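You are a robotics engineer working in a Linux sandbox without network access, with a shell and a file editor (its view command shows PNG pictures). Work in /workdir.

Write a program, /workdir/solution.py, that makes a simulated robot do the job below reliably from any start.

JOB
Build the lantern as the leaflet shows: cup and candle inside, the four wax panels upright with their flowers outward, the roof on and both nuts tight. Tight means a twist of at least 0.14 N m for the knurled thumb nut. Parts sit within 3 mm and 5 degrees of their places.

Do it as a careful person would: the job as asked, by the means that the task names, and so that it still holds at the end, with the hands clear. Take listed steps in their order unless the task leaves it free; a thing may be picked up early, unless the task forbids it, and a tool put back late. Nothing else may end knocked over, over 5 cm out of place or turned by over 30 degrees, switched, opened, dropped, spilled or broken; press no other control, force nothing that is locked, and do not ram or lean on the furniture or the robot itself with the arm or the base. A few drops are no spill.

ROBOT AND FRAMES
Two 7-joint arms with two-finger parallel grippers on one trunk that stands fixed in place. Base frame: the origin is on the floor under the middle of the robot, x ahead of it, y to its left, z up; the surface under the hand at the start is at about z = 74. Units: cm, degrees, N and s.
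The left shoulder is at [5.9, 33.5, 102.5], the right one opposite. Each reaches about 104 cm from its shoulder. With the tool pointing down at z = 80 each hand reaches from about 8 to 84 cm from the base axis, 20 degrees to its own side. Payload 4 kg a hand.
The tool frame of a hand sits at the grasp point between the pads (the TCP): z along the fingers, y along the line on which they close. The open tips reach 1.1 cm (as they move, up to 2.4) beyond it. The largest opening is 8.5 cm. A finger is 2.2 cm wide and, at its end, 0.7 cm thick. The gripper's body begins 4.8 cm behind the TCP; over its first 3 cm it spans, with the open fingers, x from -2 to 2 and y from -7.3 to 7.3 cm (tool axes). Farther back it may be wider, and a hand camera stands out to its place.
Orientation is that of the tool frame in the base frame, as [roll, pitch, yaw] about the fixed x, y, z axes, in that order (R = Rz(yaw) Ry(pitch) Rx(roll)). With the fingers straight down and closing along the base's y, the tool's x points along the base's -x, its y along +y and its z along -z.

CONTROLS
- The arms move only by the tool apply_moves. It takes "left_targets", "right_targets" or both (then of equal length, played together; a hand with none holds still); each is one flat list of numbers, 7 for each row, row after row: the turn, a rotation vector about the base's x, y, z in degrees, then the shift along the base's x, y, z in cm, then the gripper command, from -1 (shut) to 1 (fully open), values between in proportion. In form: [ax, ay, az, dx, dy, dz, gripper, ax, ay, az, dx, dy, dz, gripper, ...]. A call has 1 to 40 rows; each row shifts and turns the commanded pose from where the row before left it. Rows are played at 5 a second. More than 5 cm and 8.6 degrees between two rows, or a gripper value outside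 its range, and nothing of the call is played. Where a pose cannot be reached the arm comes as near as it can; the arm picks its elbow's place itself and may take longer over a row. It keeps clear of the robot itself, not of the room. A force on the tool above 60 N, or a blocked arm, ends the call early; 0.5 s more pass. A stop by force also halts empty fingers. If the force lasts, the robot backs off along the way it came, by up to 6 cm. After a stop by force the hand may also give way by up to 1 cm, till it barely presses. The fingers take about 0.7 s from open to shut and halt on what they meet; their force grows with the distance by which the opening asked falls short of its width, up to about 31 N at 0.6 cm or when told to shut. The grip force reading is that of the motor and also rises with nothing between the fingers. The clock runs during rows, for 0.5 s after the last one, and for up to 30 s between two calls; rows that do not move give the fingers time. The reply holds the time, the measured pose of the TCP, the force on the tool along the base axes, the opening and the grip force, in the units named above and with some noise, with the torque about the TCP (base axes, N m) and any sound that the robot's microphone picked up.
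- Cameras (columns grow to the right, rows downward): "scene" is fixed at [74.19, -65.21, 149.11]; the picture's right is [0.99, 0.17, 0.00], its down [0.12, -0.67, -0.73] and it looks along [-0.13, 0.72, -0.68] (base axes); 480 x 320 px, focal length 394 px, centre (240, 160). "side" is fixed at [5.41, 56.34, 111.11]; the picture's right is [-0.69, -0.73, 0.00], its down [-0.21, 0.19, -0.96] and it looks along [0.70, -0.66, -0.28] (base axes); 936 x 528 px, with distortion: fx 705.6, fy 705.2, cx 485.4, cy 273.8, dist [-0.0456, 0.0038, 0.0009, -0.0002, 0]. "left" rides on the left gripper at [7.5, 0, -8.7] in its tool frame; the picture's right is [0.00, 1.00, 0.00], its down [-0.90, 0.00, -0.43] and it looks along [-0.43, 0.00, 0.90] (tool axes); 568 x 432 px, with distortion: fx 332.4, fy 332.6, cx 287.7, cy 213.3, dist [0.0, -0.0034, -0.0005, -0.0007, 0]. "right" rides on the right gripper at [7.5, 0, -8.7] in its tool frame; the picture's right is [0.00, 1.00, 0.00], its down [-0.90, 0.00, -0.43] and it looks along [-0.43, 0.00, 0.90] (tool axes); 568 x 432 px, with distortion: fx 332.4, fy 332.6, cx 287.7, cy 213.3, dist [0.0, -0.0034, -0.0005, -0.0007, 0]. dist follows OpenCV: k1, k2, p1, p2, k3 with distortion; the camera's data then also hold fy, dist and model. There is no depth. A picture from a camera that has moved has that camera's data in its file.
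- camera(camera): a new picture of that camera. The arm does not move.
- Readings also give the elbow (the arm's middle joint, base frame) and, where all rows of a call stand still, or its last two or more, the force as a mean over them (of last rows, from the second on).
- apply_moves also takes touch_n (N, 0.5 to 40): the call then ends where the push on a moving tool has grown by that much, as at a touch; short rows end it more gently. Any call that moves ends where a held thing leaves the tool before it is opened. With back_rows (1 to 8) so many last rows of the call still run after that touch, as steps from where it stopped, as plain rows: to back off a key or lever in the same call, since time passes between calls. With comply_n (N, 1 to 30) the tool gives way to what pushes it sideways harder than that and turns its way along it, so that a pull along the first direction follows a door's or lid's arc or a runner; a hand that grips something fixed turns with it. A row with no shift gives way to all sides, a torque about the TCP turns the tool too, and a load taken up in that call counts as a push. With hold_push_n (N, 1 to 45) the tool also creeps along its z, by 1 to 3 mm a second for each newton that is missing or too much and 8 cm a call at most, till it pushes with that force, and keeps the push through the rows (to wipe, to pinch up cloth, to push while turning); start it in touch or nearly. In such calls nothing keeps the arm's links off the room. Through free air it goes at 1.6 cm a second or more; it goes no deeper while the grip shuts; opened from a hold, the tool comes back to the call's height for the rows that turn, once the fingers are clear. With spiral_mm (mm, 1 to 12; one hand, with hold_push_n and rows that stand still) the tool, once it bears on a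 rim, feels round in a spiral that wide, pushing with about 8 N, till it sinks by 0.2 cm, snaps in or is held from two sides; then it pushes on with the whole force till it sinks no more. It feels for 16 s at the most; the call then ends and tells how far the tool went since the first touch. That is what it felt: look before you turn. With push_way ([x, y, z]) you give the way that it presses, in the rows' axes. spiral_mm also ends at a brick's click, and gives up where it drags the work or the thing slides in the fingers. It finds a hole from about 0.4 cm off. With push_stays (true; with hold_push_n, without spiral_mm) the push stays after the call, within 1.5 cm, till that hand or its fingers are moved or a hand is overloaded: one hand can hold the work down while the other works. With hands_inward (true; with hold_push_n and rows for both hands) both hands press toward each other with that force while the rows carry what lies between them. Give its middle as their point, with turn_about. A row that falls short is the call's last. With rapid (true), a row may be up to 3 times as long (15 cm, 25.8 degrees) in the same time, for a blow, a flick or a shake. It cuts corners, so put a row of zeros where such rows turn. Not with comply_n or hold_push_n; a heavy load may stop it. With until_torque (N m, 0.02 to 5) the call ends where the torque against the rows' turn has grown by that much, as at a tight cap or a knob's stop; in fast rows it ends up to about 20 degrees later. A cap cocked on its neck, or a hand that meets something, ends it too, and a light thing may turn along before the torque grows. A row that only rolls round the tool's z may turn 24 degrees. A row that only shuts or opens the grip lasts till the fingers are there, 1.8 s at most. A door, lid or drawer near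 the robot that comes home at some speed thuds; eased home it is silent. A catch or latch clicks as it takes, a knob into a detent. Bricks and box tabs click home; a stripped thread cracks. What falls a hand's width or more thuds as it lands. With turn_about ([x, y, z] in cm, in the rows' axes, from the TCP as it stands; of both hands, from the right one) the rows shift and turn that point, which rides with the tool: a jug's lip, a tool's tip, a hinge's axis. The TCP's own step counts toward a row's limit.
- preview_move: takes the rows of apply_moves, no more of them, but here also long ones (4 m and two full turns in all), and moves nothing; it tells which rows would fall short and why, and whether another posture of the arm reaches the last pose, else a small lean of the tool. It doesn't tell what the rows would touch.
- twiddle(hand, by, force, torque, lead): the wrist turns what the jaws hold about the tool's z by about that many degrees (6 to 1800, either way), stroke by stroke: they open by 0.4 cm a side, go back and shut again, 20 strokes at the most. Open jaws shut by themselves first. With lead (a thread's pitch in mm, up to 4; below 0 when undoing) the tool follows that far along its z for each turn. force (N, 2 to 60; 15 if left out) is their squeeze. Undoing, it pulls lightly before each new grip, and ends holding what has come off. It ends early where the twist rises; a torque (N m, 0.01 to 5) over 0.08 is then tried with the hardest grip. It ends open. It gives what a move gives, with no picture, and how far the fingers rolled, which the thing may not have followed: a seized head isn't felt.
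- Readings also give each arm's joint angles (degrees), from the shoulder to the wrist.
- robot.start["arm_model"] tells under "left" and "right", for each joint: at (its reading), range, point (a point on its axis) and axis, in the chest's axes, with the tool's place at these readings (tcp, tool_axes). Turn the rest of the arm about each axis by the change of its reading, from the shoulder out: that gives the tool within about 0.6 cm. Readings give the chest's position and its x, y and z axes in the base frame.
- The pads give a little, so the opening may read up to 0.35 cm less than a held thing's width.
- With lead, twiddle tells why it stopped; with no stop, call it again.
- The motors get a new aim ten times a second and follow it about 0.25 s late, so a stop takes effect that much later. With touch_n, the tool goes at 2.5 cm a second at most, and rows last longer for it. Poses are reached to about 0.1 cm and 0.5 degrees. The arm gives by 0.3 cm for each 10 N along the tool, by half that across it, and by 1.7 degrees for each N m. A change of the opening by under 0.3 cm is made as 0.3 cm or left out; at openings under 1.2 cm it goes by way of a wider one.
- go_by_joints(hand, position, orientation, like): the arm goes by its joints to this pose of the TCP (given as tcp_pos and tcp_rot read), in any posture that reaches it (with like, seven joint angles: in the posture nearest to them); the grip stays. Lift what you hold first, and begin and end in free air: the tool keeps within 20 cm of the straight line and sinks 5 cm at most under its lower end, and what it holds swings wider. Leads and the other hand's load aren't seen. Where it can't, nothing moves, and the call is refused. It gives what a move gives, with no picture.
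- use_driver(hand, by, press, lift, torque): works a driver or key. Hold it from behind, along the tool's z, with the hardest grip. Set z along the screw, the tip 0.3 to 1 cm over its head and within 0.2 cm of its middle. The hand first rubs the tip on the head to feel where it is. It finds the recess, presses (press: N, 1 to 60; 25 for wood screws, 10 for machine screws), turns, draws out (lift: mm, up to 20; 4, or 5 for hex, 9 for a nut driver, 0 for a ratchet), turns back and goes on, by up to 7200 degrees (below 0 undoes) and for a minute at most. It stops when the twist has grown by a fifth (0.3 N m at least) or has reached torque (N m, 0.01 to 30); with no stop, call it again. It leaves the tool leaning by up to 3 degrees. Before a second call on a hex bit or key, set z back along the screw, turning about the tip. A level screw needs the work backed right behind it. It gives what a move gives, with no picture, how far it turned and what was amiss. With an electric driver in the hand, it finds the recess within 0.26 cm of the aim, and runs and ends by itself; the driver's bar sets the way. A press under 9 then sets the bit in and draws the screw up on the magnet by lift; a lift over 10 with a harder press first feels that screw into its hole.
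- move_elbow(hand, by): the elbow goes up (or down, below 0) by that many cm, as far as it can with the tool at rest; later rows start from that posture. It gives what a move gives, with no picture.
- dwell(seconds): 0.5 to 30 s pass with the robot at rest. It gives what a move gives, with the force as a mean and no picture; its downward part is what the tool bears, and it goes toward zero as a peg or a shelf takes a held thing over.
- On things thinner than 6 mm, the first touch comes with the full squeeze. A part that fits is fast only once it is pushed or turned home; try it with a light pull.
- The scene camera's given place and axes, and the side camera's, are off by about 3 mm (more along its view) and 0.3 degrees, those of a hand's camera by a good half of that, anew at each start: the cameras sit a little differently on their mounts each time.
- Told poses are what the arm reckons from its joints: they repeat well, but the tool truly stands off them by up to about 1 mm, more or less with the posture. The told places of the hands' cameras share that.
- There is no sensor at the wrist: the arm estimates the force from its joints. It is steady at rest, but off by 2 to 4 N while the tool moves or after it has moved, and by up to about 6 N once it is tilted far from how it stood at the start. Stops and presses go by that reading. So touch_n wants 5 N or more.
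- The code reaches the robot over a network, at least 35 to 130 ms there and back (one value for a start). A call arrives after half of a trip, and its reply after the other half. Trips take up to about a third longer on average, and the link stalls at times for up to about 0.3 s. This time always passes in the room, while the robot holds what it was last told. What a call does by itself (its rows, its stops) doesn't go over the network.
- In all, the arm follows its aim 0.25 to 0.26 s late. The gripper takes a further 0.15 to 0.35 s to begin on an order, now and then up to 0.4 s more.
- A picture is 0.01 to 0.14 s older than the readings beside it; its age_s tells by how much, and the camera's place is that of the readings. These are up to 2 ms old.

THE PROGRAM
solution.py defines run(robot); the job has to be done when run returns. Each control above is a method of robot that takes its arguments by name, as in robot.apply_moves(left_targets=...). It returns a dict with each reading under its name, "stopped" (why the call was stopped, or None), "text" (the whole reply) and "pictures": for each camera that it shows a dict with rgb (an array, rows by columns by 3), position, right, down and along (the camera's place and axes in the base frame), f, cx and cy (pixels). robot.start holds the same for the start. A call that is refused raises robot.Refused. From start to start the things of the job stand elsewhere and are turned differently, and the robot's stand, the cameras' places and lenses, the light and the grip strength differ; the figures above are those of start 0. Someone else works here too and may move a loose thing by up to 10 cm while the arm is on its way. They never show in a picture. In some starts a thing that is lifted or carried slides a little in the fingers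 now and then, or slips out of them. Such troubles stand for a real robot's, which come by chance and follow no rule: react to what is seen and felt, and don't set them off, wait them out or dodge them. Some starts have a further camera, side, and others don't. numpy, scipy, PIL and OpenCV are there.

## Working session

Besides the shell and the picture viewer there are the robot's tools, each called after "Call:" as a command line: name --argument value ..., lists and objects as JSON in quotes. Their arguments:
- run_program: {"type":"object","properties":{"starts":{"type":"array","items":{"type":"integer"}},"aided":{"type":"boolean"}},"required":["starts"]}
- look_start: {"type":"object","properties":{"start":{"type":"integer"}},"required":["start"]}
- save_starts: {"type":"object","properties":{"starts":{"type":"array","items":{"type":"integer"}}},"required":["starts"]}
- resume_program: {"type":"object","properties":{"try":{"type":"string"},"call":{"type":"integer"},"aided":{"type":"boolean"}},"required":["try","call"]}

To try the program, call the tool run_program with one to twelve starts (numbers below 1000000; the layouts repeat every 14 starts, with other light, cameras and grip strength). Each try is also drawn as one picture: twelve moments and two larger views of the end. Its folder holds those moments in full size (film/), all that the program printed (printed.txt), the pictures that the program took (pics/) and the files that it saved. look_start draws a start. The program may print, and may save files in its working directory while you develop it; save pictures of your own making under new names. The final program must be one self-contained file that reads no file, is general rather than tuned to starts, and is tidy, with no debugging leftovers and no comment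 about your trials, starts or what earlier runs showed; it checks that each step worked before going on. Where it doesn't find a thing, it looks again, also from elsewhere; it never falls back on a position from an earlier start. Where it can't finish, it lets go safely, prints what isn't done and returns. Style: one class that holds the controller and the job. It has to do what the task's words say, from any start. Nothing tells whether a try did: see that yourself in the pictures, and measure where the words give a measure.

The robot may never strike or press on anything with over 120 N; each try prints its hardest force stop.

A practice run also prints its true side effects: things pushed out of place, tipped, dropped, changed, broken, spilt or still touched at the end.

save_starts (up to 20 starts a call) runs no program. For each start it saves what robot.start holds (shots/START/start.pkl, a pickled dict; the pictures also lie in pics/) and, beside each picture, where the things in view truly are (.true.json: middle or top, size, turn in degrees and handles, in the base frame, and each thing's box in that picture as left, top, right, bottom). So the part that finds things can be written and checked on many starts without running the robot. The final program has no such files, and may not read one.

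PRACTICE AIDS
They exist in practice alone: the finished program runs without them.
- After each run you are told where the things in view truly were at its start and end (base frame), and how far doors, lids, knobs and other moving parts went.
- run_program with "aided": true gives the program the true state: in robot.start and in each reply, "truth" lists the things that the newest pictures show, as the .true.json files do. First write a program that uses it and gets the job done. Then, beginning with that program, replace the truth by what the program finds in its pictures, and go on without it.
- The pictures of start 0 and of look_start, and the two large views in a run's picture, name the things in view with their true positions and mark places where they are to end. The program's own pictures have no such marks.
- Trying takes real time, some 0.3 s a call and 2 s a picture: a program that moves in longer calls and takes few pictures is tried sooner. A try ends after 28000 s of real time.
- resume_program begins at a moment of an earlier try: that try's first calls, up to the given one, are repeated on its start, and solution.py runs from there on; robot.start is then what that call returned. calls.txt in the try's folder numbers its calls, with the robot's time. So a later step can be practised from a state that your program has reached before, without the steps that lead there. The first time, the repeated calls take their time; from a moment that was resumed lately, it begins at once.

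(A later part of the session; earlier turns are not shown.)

```bash
cd /workdir && wc -l src/*.py && cat mk.sh && cat src/b_job.py
```

```text
  607 src/a_vision.py
  774 src/b_job.py
 1381 total
#!/bin/sh
cd /workdir
if [ "$1" = final ]; then cat src/a_vision.py src/b_job.py > solution.py; else cat src/a_vision.py src/b_job.py dev/harness.py $1 > solution.py; fi
cat src/a_vision.py src/b_job.py > dev/sol.py
python -m py_compile solution.py && wc -l solution.py


# ---------------------------------------------------------------- the controller and the job

HANDS = ('left', 'right')
WRIST = 30.95           # from the TCP back to the wrist's centre
ARM_REACH = 72.0        # from the shoulder to the wrist's centre, short of a straight arm
FRAME_REACH = 63.3      # from the shoulder to a frame at all of whose seats the hand can work
HIGH = 106.0            # a height of the TCP at which the hand passes over everything
FINGER_PLAY = 0.8       # between a pad and a part as the hand comes down
TOUCH = 7.0             # the rise in force that counts as a touch
NUT_PITCH = 1.0         # mm
SNUG, TIGHT = 0.15, 0.22    # N m; the job asks for 0.14
NUDGES = ((0, 0), (0, 0), (0.12, 0), (-0.12, 0), (0, 0.12), (0, -0.12))     # of the aim, try after try
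LEANS = (0, 10, 20, 30, 40, 50)     # of the hand, to reach far things
TIPPING_LEAN = 55       # of the hand that takes a fallen part; it sets it down leaning the other way
SETBACKS = 12           # after so many the job is given up
PANELS = ('panel 1', 'panel 2', 'panel 3', 'panel 4')
NUTS = ('nut 1', 'nut 2')
STEPS = (('cup',), ('candle',), PANELS, ('roof',), NUTS)

# Where the hands look from, in rounds: the distance and bearing from the shoulder, and the lean.
LOOKOUTS = ({'left': ((50, -23, 12), (70, -18, 25)), 'right': ((52, 22, 12), (76, 15, 25))},
            {'left': ((48, -48, 5), (56, -4, 15), (76, -32, 32)), 'right': ((46, 45, 5), (62, -3, 20), (74, 30, 32))})

# By what carries a thing: how far it may stray from where it is thought to be, and the poses to try first.
STRAYS = {None: Record(slack=(0.7, 0.7, 0, 0, 0, 3), starts=[pose()]),
          'block': Record(slack=(0.5, 0.2, 0, 1.5, 0, 1), starts=[pose(turn=(lean, 0, 0)) for lean in (0, -4, 4)]),
          'frame': Record(slack=(0.2, 0.2, 0.3, 1.5, 1.5, 1), starts=[pose(z * UP) for z in (0, 0.6, 1.2)])}


class Trouble(Exception):
    """A step did not go as it should."""


def kind_of(name):
    return name.rstrip(' 1234')


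def other_hand(hand):
    return HANDS[1 - HANDS.index(hand)]


def raised(T, height):
    return pose(height * UP) @ T


def drawn_back(tool, way):
    return tool @ pose((0, 0, -way))


def footprint(kind):
    """Points that cover the place which a kind of part takes on the table."""
    rim = square_ring(5.8, 5.8, 8) if kind in ('frame', 'roof') else circle(KINDS[kind].radius, count=12)
    return at_height(np.r_[rim, 0.66 * rim, 0.33 * rim], 0)


def cheapest(ways):
    return min(ways, key=itemgetter(0))


class LanternBuilder:
    def __init__(self, robot):
        self.robot = robot
        self.readings = dict(robot.start)
        chest = np.array(robot.start['chest position'])
        self.shoulder = {hand: chest + robot.start['arm_model'][hand]['point'][1] for hand in HANDS}
        self.finger_order = {hand: 1.0 for hand in HANDS}
        self.mount = {}         # hand: the correction of its camera's told pose
        self.calibrated = []    # the hands whose correction was refined over the frame
        self.things = {}        # name: what carries it (None, a hand or a thing) and its pose on that
        self.origin = {}        # kind: the same for the place outside the frame from which one was last taken
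        self.table = None       # the lines that bound the table
        self.done = []

    # ------------------------------------------------------------ the arms

    def order(self, control, **arguments):
        """Calls a control, keeps its readings and tells why it stopped, if it did."""
        reply = getattr(self.robot, control)(**arguments)
        self.readings.update(reply)
        return reply['stopped']

    def tool(self, hand):
        T = pose(self.readings[hand + '_tcp_pos'])
        T[:3, :3] = Rotation.from_euler('xyz', self.readings[hand + '_tcp_rot'], degrees=True).as_matrix()
        return T

    def opening(self, hand):
        return self.readings[hand + '_gripper_width']

    def azimuth(self, hand, T):
        return bearing(T[:3, 3] - self.shoulder[hand])

    def spin(self, hand, T):
        """About how far the last joint is turned in a pose."""
        return wrap(bearing(T[:3, 0]) - self.azimuth(hand, T))

    def to_wrist(self, hand, T):
        return T[:3, 3] - WRIST * T[:3, 2] - self.shoulder[hand]

    def home(self, hand):
        """Where a hand waits."""
        return downward((*(self.shoulder[hand][:2] + (41, 0)), HIGH - 2), 0)

    def reaches(self, hand, *poses):
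        """Whether a hand gets to these poses while the other one waits."""
        waiting = self.home(other_hand(hand))[:2, 3]
        return all(36 < norm(self.to_wrist(hand, T)) <= ARM_REACH and norm(T[:2, 3] - waiting) > 20 for T in poses)

    def within_reach(self, hand, T):
        """The pose, drawn in toward the shoulder if it lies too far out."""
        wrist = self.to_wrist(hand, T)
        excess = norm(wrist[:2]) - np.sqrt((ARM_REACH + 0.4) ** 2 - wrist[2] ** 2)
        return pose(-max(excess, 0) * toward(bearing(wrist))) @ T

    def rows(self, hand, start, goal, pace, swing=0.0):
        """Rows from one pose to another, pace cm long at most; swing is their turn about the vertical."""
        shift = goal[:3, 3] - start[:3, 3]
        rest = turn_of(pose(turn=-swing * UP) @ goal @ inv(start))
        count = int(np.ceil(max(norm(shift) / pace, (abs(swing) + norm(rest)) / min(8.0, 8.0 * pace), 1)))
        turns = [pose(turn=k / count * swing * UP) @ pose(turn=k / count * rest) for k in range(count + 1)]
        return [[*turn_of(after @ inv(before)), *(shift / count), self.finger_order[hand]]
                for before, after in zip(turns, turns[1:])]

    def still(self, hand):
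        return [[0.0] * 6 + [self.finger_order[hand]]]

    def play(self, hand, rows, **options):
        """Plays rows and tells whether a touch that was asked for ended them."""
        for first in range(0, len(rows), 40):
            targets = [float(number) for row in rows[first:first + 40] for number in row]
            stopped = self.order('apply_moves', **{hand + '_targets': targets}, **options)
            name = self.load(hand)
            if name and self.opening(hand) < PARTS[kind_of(name)].width - 0.35:
                del self.things[name]
                raise Trouble(f'the {name} slipped out of the fingers')
            if stopped and 'touch_n' in options:
                return True
            if stopped:
                raise Trouble(stopped)
        return False

    def move(self, hand, goal, pace=2.0, **options):
        return self.play(hand, self.rows(hand, self.tool(hand), goal, pace), **options)

    def feel(self, hand, way, force=TOUCH):
        """Goes along a way of (pose, pace) until something resists; tells whether it did."""
        starts = [self.tool(hand)] + [T for T, _ in way]
        rows = [row for start, (goal, pace) in zip(starts, way) for row in self.rows(hand, start, goal, pace)]
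        return self.play(hand, rows, touch_n=force)

    def set_fingers(self, hand, opening):
        order = min(2 * opening / FULL_OPENING - 1, 1.0)
        if order != self.finger_order[hand]:
            self.finger_order[hand] = order
            self.play(hand, self.still(hand))

    def travel(self, hand, goal, level=None):
        """Goes up to a level, over to the goal and down, turning the way that the last joint allows."""
        start, goal = self.tool(hand), self.within_reach(hand, goal)
        level = self.free_level(hand) if level is None else level
        up, over = [self.within_reach(hand, raised(T, max(level - T[2, 3], 0))) for T in (start, goal)]
        joint = self.readings[hand + '_joint angles'][6] * (1 if hand == 'right' else -1)
        spin = joint + wrap(self.spin(hand, up) - joint)
        swing = self.spin(hand, over) - spin + wrap(self.azimuth(hand, over) - self.azimuth(hand, up))
        self.play(hand, self.rows(hand, start, up, 2.5) + self.rows(hand, up, over, 3.5, swing)
                  + self.rows(hand, over, goal, 2.5) + self.still(hand))
        if norm(self.tool(hand)[:3, 3] - goal[:3, 3]) > 2:
            raise Trouble(f'the {hand} hand did not get where it was sent')

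    def approach(self, hand, goal, point=(0, 0, 0)):
        """Comes to a pose along the fingers, in steps that take out the arm's error at a point of the tool.

        Tells whether it got there without touching anything.
        """
        way = 0.8
        touched = self.feel(hand, [(drawn_back(goal, way), 0.5)], TOUCH + 1)
        for step in (0.4, 0.4, 0.0, 0.0):
            error = put(drawn_back(goal, way), point) - put(self.tool(hand), point)
            if touched or (step == 0 and norm(error[:2]) < 0.07):
                break
            row = [0, 0, 0, *(0.6 * error + step * goal[:3, 2]), self.finger_order[hand]]
            touched = self.play(hand, [row], touch_n=TOUCH + 1)
            way -= step
        return not touched

    def park(self, hand):
        """Puts a hand aside with its elbow up, where it is out of the other hand's way."""
        home = self.home(hand)
        if norm(self.tool(hand)[:3, 3] - home[:3, 3]) > 1:
            self.travel(hand, home)
        if abs(self.readings[hand + '_joint angles'][2]) > 10:
            self.order('go_by_joints', hand=hand, position=home[:3, 3].tolist(), orientation=[180.0, 0.0, 0.0],
                       like=[0.0, 15.0, 0.0, 90.0, 0.0, 75.0, 0.0])

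    def park_both(self):
        for hand in sorted(HANDS, key=lambda hand: abs(self.tool(hand)[1, 3])):
            self.park(hand)

    # ------------------------------------------------------------ what is known of the things

    def where(self, name):
        if name is None:
            return np.eye(4)
        if name in HANDS:
            return self.tool(name)
        if name not in self.things:
            raise Trouble(f'the {name} was not found')
        return self.where(self.things[name].carrier) @ self.things[name].local

    def record(self, name, T, carrier=None):
        self.things[name] = Record(carrier=carrier, local=inv(self.where(carrier)) @ T)

    def carried_by(self, carrier):
        return [name for name, thing in self.things.items() if thing.carrier == carrier]

    def load(self, hand):
        return next(iter(self.carried_by(hand)), None)

    def shapes(self, *but):
        return [moved(KINDS[kind_of(name)].shape, self.where(name)) for name in self.things if name not in but]

    def next_parts(self):
        """The parts of the first step that is not finished."""
        return next(filter(None, ([name for name in step if name not in self.done] for step in STEPS)), [])

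    def on_stud(self, name):
        thing = self.things[name]
        return name in NUTS and thing.carrier == 'frame' and norm(STUDS - thing.local[:2, 3], axis=1).min() < 0.4

    def top_of(self, name):
        return self.where(name)[2, 3] + KINDS[kind_of(name)].height

    def free_level(self, hand):
        """The height of the TCP at which the hand and its load pass over the things on the table."""
        load = self.load(hand)
        below = self.tool(hand)[2, 3] - self.where(load)[2, 3] if load else 2.5
        tops = [self.top_of(name) for name in self.things if name not in (load, 'leaflet')]
        return max([TABLE_Z + STUD_TOP, *tops]) + 2.0 + below

    def clearance(self, tool, opening, obstacles):
        balls = hand_balls(opening)
        return np.min(distance(obstacles, put(tool, balls[:, :3])) - balls[:, 3])

    # ------------------------------------------------------------ looking

    def look(self, hand):
        picture = self.robot.camera(camera=hand)['pictures'][hand]
        return make_view(picture, self.tool(hand), self.mount.get(hand, np.eye(4)), self.opening(hand))

    def look_around(self, hand, T):
        """Views of a place on the table from three sides."""
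        views = []
        self.park(other_hand(hand))
        for spin in (-120, 0, 120):
            self.travel(hand, downward((*T[:2, 3], TABLE_Z + 17), self.azimuth(hand, T) + spin))
            self.set_fingers(hand, FULL_OPENING)
            views.append(self.look(hand))
        return views

    def calibrate_roughly(self, views):
        """Finds how a hand's camera sits on its mount from where the pads show, and corrects the views."""
        match = max((fit_mount([view], pads_shape(view.opening), view.tool, np.zeros(6)) for view in views),
                    key=attrgetter('support'))
        mount = match.mount if match.support > 0.5 else pose()
        for view in views:
            view.T = view.T @ mount
        return mount

    def calibrate(self, hand):
        """Refines how a hand's camera sits on its mount, by looking at the frame."""
        frame = self.where('frame')
        views = self.look_around(hand, frame)
        match = fit_mount(views, KINDS['frame'].shape, frame, STRAYS[None].slack, self.shapes('frame'))
        if match.support < 0.55:
            raise Trouble('the frame is no longer where it was')
        self.mount[hand] = self.mount[hand] @ match.mount
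        self.calibrated.append(hand)
        self.record('frame', match.T)

    def sight(self, views, name, least=0.45):
        """Refines a thing's pose and tells whether it shows about where it is thought to be."""
        kind, carrier = KINDS[kind_of(name)], self.things[name].carrier
        slack = np.array(STRAYS[carrier].slack) * [1, 1, 1, 1, 1, kind.period > 0]
        starts = [self.where(name) @ start for start in STRAYS[carrier].starts]
        match = best_fit(views, kind.shape, starts, slack, self.shapes(name))
        if match.support >= least:
            self.record(name, match.T, carrier)
        return match.support >= least

    def likely_places(self, views, name, least):
        """The places on the table that look like a thing and are not taken by another, the best first."""
        others = self.shapes(name, *self.carried_by(name))
        return [T for score, T in search(views, kind_of(name), (66, 0), 46)
                if score > least and not (others and distance(joined(*others), put(T, [UP]))[0] < 0.7)]

    def find_on_table(self, views, name):
        """Searches the whole table for a thing that stands on it and tells whether it is there."""
        known = dict(self.things)
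        for T in self.likely_places(views, name, 0.92 if name == 'leaflet' else 0.73):
            flipped = name in known and known[name].local[:3, 0] @ T[:3, 0] < 0
            self.record(name, T @ pose(turn=180 * flipped * UP))
            if name == 'leaflet' or self.sight(views, name, 0.3):
                return True
        self.things = known
        return False
< truncated lines 317-501 >
...(name):
            hold = inv(self.where(name)) @ grip
            heading = bearing(hold[:3, 0])
            if hand not in self.crew(frame) or (kind == 'roof' and abs(wrap(4 * heading)) > 1):
                continue
            if kind != 'panel':
                hold = pose(turn=-heading * UP) @ hold
            yield from ((cost + self.strain(hand, frame @ seat @ hold), name, hand, grip, seat)
                        for seat in self.free_seats(name))

    def gaps(self, name, points):
        """The distances, seen from above, between points and a thing on the table."""
        x, y, _ = np.moveaxis(put(inv(self.where(name)), points), -1, 0)
        half = {'frame': (5.7, 5.7), 'roof': (5.8, 5.8), 'block': (4.8, 9.2), 'leaflet': (21, 10)}.get(name)
        if half is None:
            return np.hypot(x, y) - KINDS[kind_of(name)].radius
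        y = y - 10 * (name == 'leaflet')
        return np.hypot(np.maximum(abs(x) - half[0], 0), np.maximum(abs(y) - half[1], 0))

    def free_places(self, name):
        """Poses on the table, clear of the other things, where a thing can be set down; with their gaps."""
        kind = KINDS[kind_of(name)]
        grid = floor_grid((66, 0), 40, 1.0)[..., :2].reshape(-1, 2)
        grid = grid[np.max(grid @ self.table[:, :2].T + self.table[:, 2], 1) < -max(kind.radius, 6.0)]
        others = [other for other in self.carried_by(None) if other != name]
        for turn in {0: [0], 360: range(0, 360, 45)}.get(kind.period, (0, -14, 14, -28, 28, 45)):
            turned = pose(turn=(bearing(self.where(name)[:3, 0]) + turn) * UP)
            points = at_height(grid, TABLE_Z)[:, None] + put(turned, footprint(kind_of(name)))
            gaps = np.min([self.gaps(other, points) for other in others], (0, 2))
            yield from ((pose((*place, TABLE_Z)) @ turned, gap) for place, gap in zip(grid, gaps) if gap > 1.5)

    def lift_needed(self, name, goal):
        """How high a thing has to be lifted to pass straight to a goal; a hand that swings far passes over all."""
        start = self.where(name)
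        ends = [put(T, footprint(kind_of(name))) for T in (start, goal)]
        path = np.linspace(*ends, 2 + int(norm(goal[:3, 3] - start[:3, 3]) / 1.5))[1:]
        swings = norm(turn_of(goal @ inv(start))) > 50
        met = [other for other in self.carried_by(None)
               if other != name and (self.gaps(other, path).min() < 0.8 or (swings and other != 'leaflet'))]
        tops = [self.top_of(each) for other in met for each in (other, *self.carried_by(other))]
        return 1.5 + max(tops, default=TABLE_Z) - TABLE_Z

    def way_in(self, hand, carrier, seat):
        """The poses of the load on its carrier on the way into a seat: the start, then stages of (way, force).

        A panel is a close fit between two posts, so it goes into the frame with one corner first.
        """
        name = self.load(hand)
        entry = BLOCK_TOP if carrier == 'block' else PARTS[kind_of(name)].entry
        depth = entry - seat[2, 3]
        home = [(raised(seat, min(depth, 0.3)), 0.4), (raised(seat, -0.45), 0.12)]
        if (kind_of(name), carrier) != ('panel', 'frame'):
            return raised(seat, depth + 0.3), [([(raised(seat, max(depth - 0.5, 0.3)), 0.15), *home], TOUCH)]
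        side = np.sign((self.where('frame') @ seat)[:3, 0] @ (self.shoulder[hand] - self.where('frame')[:3, 3]))

        def tipped(outward, down, angle):
            crossing = pose((side * (PANEL_HALF + outward), 0, depth), (0, side * angle, 0))
            return seat @ crossing @ pose((-side * PANEL_HALF, 0, -down))

        return tipped(-0.17, -0.3, 8), [([(tipped(-0.17, 0.36, 8), 0.15)], TOUCH),
                                        ([(tipped(0.12, 0.36, 8), 0.1), (tipped(0.14, 0.95, 5), 0.15),
                                          (tipped(0, 1.4, 0), 0.15)], TOUCH + 2), (home, TOUCH + 3)]

    # ------------------------------------------------------------ handling

    def pick(self, hand, name, grip):
        """Looks at a part from close by, takes it and checks that it is between the pads."""
        part = PARTS[kind_of(name)]
        hold = inv(self.where(name)) @ grip
        self.park(other_hand(hand))
        self.travel(hand, self.hover_over(name, grip))
        self.set_fingers(hand, part.width + 2 * FINGER_PLAY)
        for doubt in (0.0, 0.3, 0.3):
            before = grip
            if not self.sight([self.look(hand)], name):
                raise Trouble(f'the {name} is no longer where it was')
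            grip = self.where(name) @ hold
            if norm(grip[:3, 3] - before[:3, 3]) < doubt:
                break
            self.move(hand, self.hover_over(name, grip, 1.5), 1.0)
        arrived = self.approach(hand, grip)
        if arrived:
            self.set_fingers(hand, 0)
        if not arrived or abs(self.opening(hand) - part.width + 0.05) > 0.25:
            self.let_go(hand, name)
            raise Trouble(f'the fingers missed the {name}')
        if self.things[name].carrier != 'frame':
            self.origin[kind_of(name)] = self.things[name]
        error = inv(self.tool(hand)) @ grip
        centred = pose(error[:3, 3] * [1, 0, 1], turn_of(error) * [0, 1, 0])
        self.record(name, self.tool(hand) @ centred @ inv(hold), hand)

    def let_go(self, hand, name):
        """Opens the fingers and draws them clear of a part."""
        self.set_fingers(hand, PARTS[kind_of(name)].width + 2 * FINGER_PLAY)
        clear = self.within_reach(hand, self.hover_over(name, self.tool(hand)))
        self.play(hand, self.rows(hand, self.tool(hand), clear, 1.0) + self.still(hand))

    def set_down(self, hand, goal, lift):
        """Carries the load at a height to a pose on the table and leaves it there."""
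        name = self.load(hand)
        end = goal @ inv(self.things[name].local)
        self.travel(hand, raised(end, lift), end[2, 3] + lift)
        self.feel(hand, [(raised(end, 0.6), 0.5), (raised(end, -0.3), 0.15)], 2 * TOUCH)
        if self.tool(hand)[2, 3] - end[2, 3] > 1.2:
            raise Trouble(f'something is in the way of the {name}')
        self.record(name, goal)
        self.let_go(hand, name)

    def shift(self, name, worth, leans=LEANS, tipped=pose()):
        """Moves a thing to the free place on the table that is best by worth(pose); None rules a place out.

        tipped is the pose on the thing that comes to rest there.
        """
        start, obstacles = self.where(name), joined(*self.shapes(name))
        places = [(cost + 3 * max(3.5 - gap, 0) ** 2 + norm(T[:3, 3] - start[:3, 3])
                   + 0.05 * norm(turn_of(T @ inv(start))), T @ inv(tipped))
                  for T, gap in self.free_places(name) if (cost := worth(T)) is not None]
        places = [(cost, T, self.lift_needed(name, T)) for cost, T in sorted(places, key=itemgetter(0))[:600]]
        places.sort(key=lambda place: place[0] + 2 * place[2])
        grips = sorted(self.good_grips(name, leans), key=itemgetter(0))[:12]
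        opening = PARTS[kind_of(name)].width + 2 * FINGER_PLAY
        for (_, goal, lift), (_, hand, grip) in product(places, grips):
            end = goal @ inv(start) @ grip
            way = [pose(shift) @ raised(grip, lift) for shift in np.linspace(0 * UP, (end - grip)[:3, 3], 8)]
            if (self.reaches(hand, end, raised(end, lift)) and tilt_of(end) > 120
                    and max(self.strain(hand, grip), self.strain(hand, end)) < 3
                    and self.clearance(end, opening, obstacles) > 1
                    and all(self.clearance(T, opening, obstacles) > 0.2 for T in way)):
                self.pick(hand, name, grip)
                self.set_down(hand, goal, lift)
                return
        raise Trouble(f'there is no way to put the {name} where it is needed')

    def tip(self, name):
        """Tips a fallen part by a quarter turn toward standing, first laying it where there is room for that."""
        def worth(T):
            grip = T @ hold
            handy = [hand for hand in HANDS if self.reaches(hand, grip) and self.strain(hand, grip) < 1
                     and norm(self.to_wrist(hand, grip)) > 43]
            roomy = handy and all(self.clearance(drawn_back(grip, way), 5.5, obstacles) > 1.5 for way in (0, 6))
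            return 0 if roomy else None

        obstacles = joined(*self.shapes(name))
        hold = inv(self.where(name)) @ next(self.grips(name, [TIPPING_LEAN]))
        if worth(self.where(name)) is None:
            self.shift(name, worth)
        self.shift(name, lambda T: 0, [TIPPING_LEAN], KINDS[kind_of(name)].tipped)

    def seat(self, hand, carrier, seat):
        """Carries the load to a seat in the frame or the block and lowers it in, taking aim anew if it sticks."""
        name = self.load(hand)
        kind = kind_of(name)
        rise = max(PARTS[kind].entry, POST_TOP) + 2.0 - seat[2, 3]
        aside = pose((-3.5 if kind == 'roof' else 0, 0, 0))
        for nudge in NUDGES:
            self.travel(hand, raised(self.where(carrier) @ seat @ inv(self.things[name].local), rise) @ aside)
            view = self.look(hand)
            self.check_load(view, hand)
            if kind == 'nut':
                self.sight_stud(view, seat)
            elif not self.sight([view], carrier):
                raise Trouble(f'the {carrier} is no longer where it was')
            hold = self.things[name].local
            aim = pose(self.tool(hand)[:3, :2] @ nudge) @ self.where(carrier)
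            start, stages = self.way_in(hand, carrier, seat)
            self.move(hand, raised(aim @ seat @ inv(hold), rise - 0.3))
            if self.approach(hand, aim @ start @ inv(hold), hold[:3, 3]):
                for way, force in stages:
                    if self.feel(hand, [(aim @ T @ inv(hold), pace) for T, pace in way], force):
                        break
            if self.where(name)[2, 3] - (aim @ seat)[2, 3] < np.clip(start[2, 3] - seat[2, 3] - 1.4, 0.2, 1.3):
                return
            self.move(hand, raised(self.tool(hand), (aim @ start)[2, 3] - self.where(name)[2, 3]), 0.5)
        raise Trouble(f'the {name} does not go into its seat')

    def put_back(self, hand):
        """Returns the load to where it was taken from."""
        name = self.load(hand)
        origin = self.origin[kind_of(name)]
        if origin.carrier is None:
            self.set_down(hand, origin.local, self.free_level(hand) - self.tool(hand)[2, 3]
                          + self.where(name)[2, 3] - TABLE_Z)
        else:
            self.seat(hand, origin.carrier, origin.local)
            self.things[name] = origin
            self.let_go(hand, name)

    def tighten(self, hand):
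        """Runs a nut down its stud and tells whether it came to rest with the twist that the job asks for."""
        def resists(angle, torque):
            stopped = self.order('twiddle', hand=hand, by=angle, force=20.0, torque=torque, lead=NUT_PITCH)
            self.finger_order[hand] = 2 * self.opening(hand) / FULL_OPENING - 1
            return 'torque' in (stopped or '')

        part = PARTS['nut']
        slide = self.tool(hand)[2, 3] - (TABLE_Z + part.seats[0][2, 3] + part.tips + tip_reach(part.width))
        if slide > 0.25:
            self.set_fingers(hand, part.width + FINGER_PLAY)
            self.move(hand, raised(self.tool(hand), -slide), 0.2)
        return any(resists(1800.0, SNUG) and (resists(120.0, TIGHT) or resists(60.0, SNUG)) for _ in range(6))

    # ------------------------------------------------------------ the job

    def ready_frame(self):
        """Moves the frame nearer if no hand reaches all round it, and calibrates the hands that do."""
        def worth(T):
            hands = [hand for hand in HANDS if norm(T[:2, 3] - self.shoulder[hand][:2]) < FRAME_REACH - 0.7]
            serving = [hand for hand in hands if norm(self.where('block')[:2, 3] - self.shoulder[hand][:2]) < 62]
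            return 10 * (2 - len(hands)) if serving else None

        if not self.done and worth(self.where('frame')) is None:
            self.shift('frame', worth)
        for hand in self.crew(self.where('frame')):
            if hand not in self.calibrated:
                self.calibrate(hand)

    def fetch(self, name):
        """Sets a part down where a hand that works at the frame can take it."""
        def worth(T):
            return 0 if any(norm(T[:2, 3] - self.shoulder[hand][:2]) < 67 for hand in hands) else None

        hands = self.crew(self.where('frame'))
        self.shift(name, worth)

    def install(self, names):
        """Takes the handiest of some like parts to its place in the frame, or else fetches one nearer."""
        ways = [way for name in names if name in self.things for way in self.ways_to_fit(name)]
        if not ways:
            self.fetch(names[0])
            return
        _, name, hand, grip, seat = cheapest(ways)
        kind, threaded = kind_of(name), self.on_stud(name)
        self.pick(hand, name, grip)
        if not KINDS[kind].period:
            self.record(name, pose(self.where(name)[:3, 3], bearing(grip[:3, 0]) * UP), hand)
        if kind == 'roof':
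            self.find_holes(hand)
            _, seat = cheapest((self.strain(hand, self.where('frame') @ each @ inv(self.things[name].local)), each)
                               for each in self.free_seats(name))
        if not threaded:
            self.seat(hand, 'frame', seat)
        if kind == 'nut':
            seat = pose((*seat[:2, 3], POST_TOP + ROOF_PLATE))
        self.record(name, self.where('frame') @ seat, 'frame')
        tight = kind != 'nut' or self.tighten(hand)
        self.let_go(hand, name)
        if not tight:
            raise Trouble(f'the {name} does not get tight')
        self.inspect(hand, name, seat)
        self.record(name, self.where('frame') @ seat, 'frame')
        self.done.append(name)

    def empty_hands(self):
        for hand in HANDS:
            if self.load(hand):
                self.put_back(hand)

    def build(self):
        for _ in range(SETBACKS):
            try:
                self.empty_hands()
                self.survey()
                self.ready_frame()
                if lying := [name for name in self.things if kind_of(name) in sum(FALLEN.values(), ())]:
                    self.tip(lying[0])
                    continue
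                while self.next_parts():
                    self.install(self.next_parts())
                break
            except (Trouble, self.robot.Refused) as trouble:
                print(f'Setback: {trouble}.')
        try:
            self.empty_hands()
            self.park_both()
        except (Trouble, self.robot.Refused) as trouble:
            print(f'The hands could not be put away: {trouble}.')
        undone = [name for step in STEPS for name in step if name not in self.done]
        print('Not done: ' + ', '.join(undone) + '.' if undone else 'The lantern is built.')


def run(robot):
    LanternBuilder(robot).build()
```

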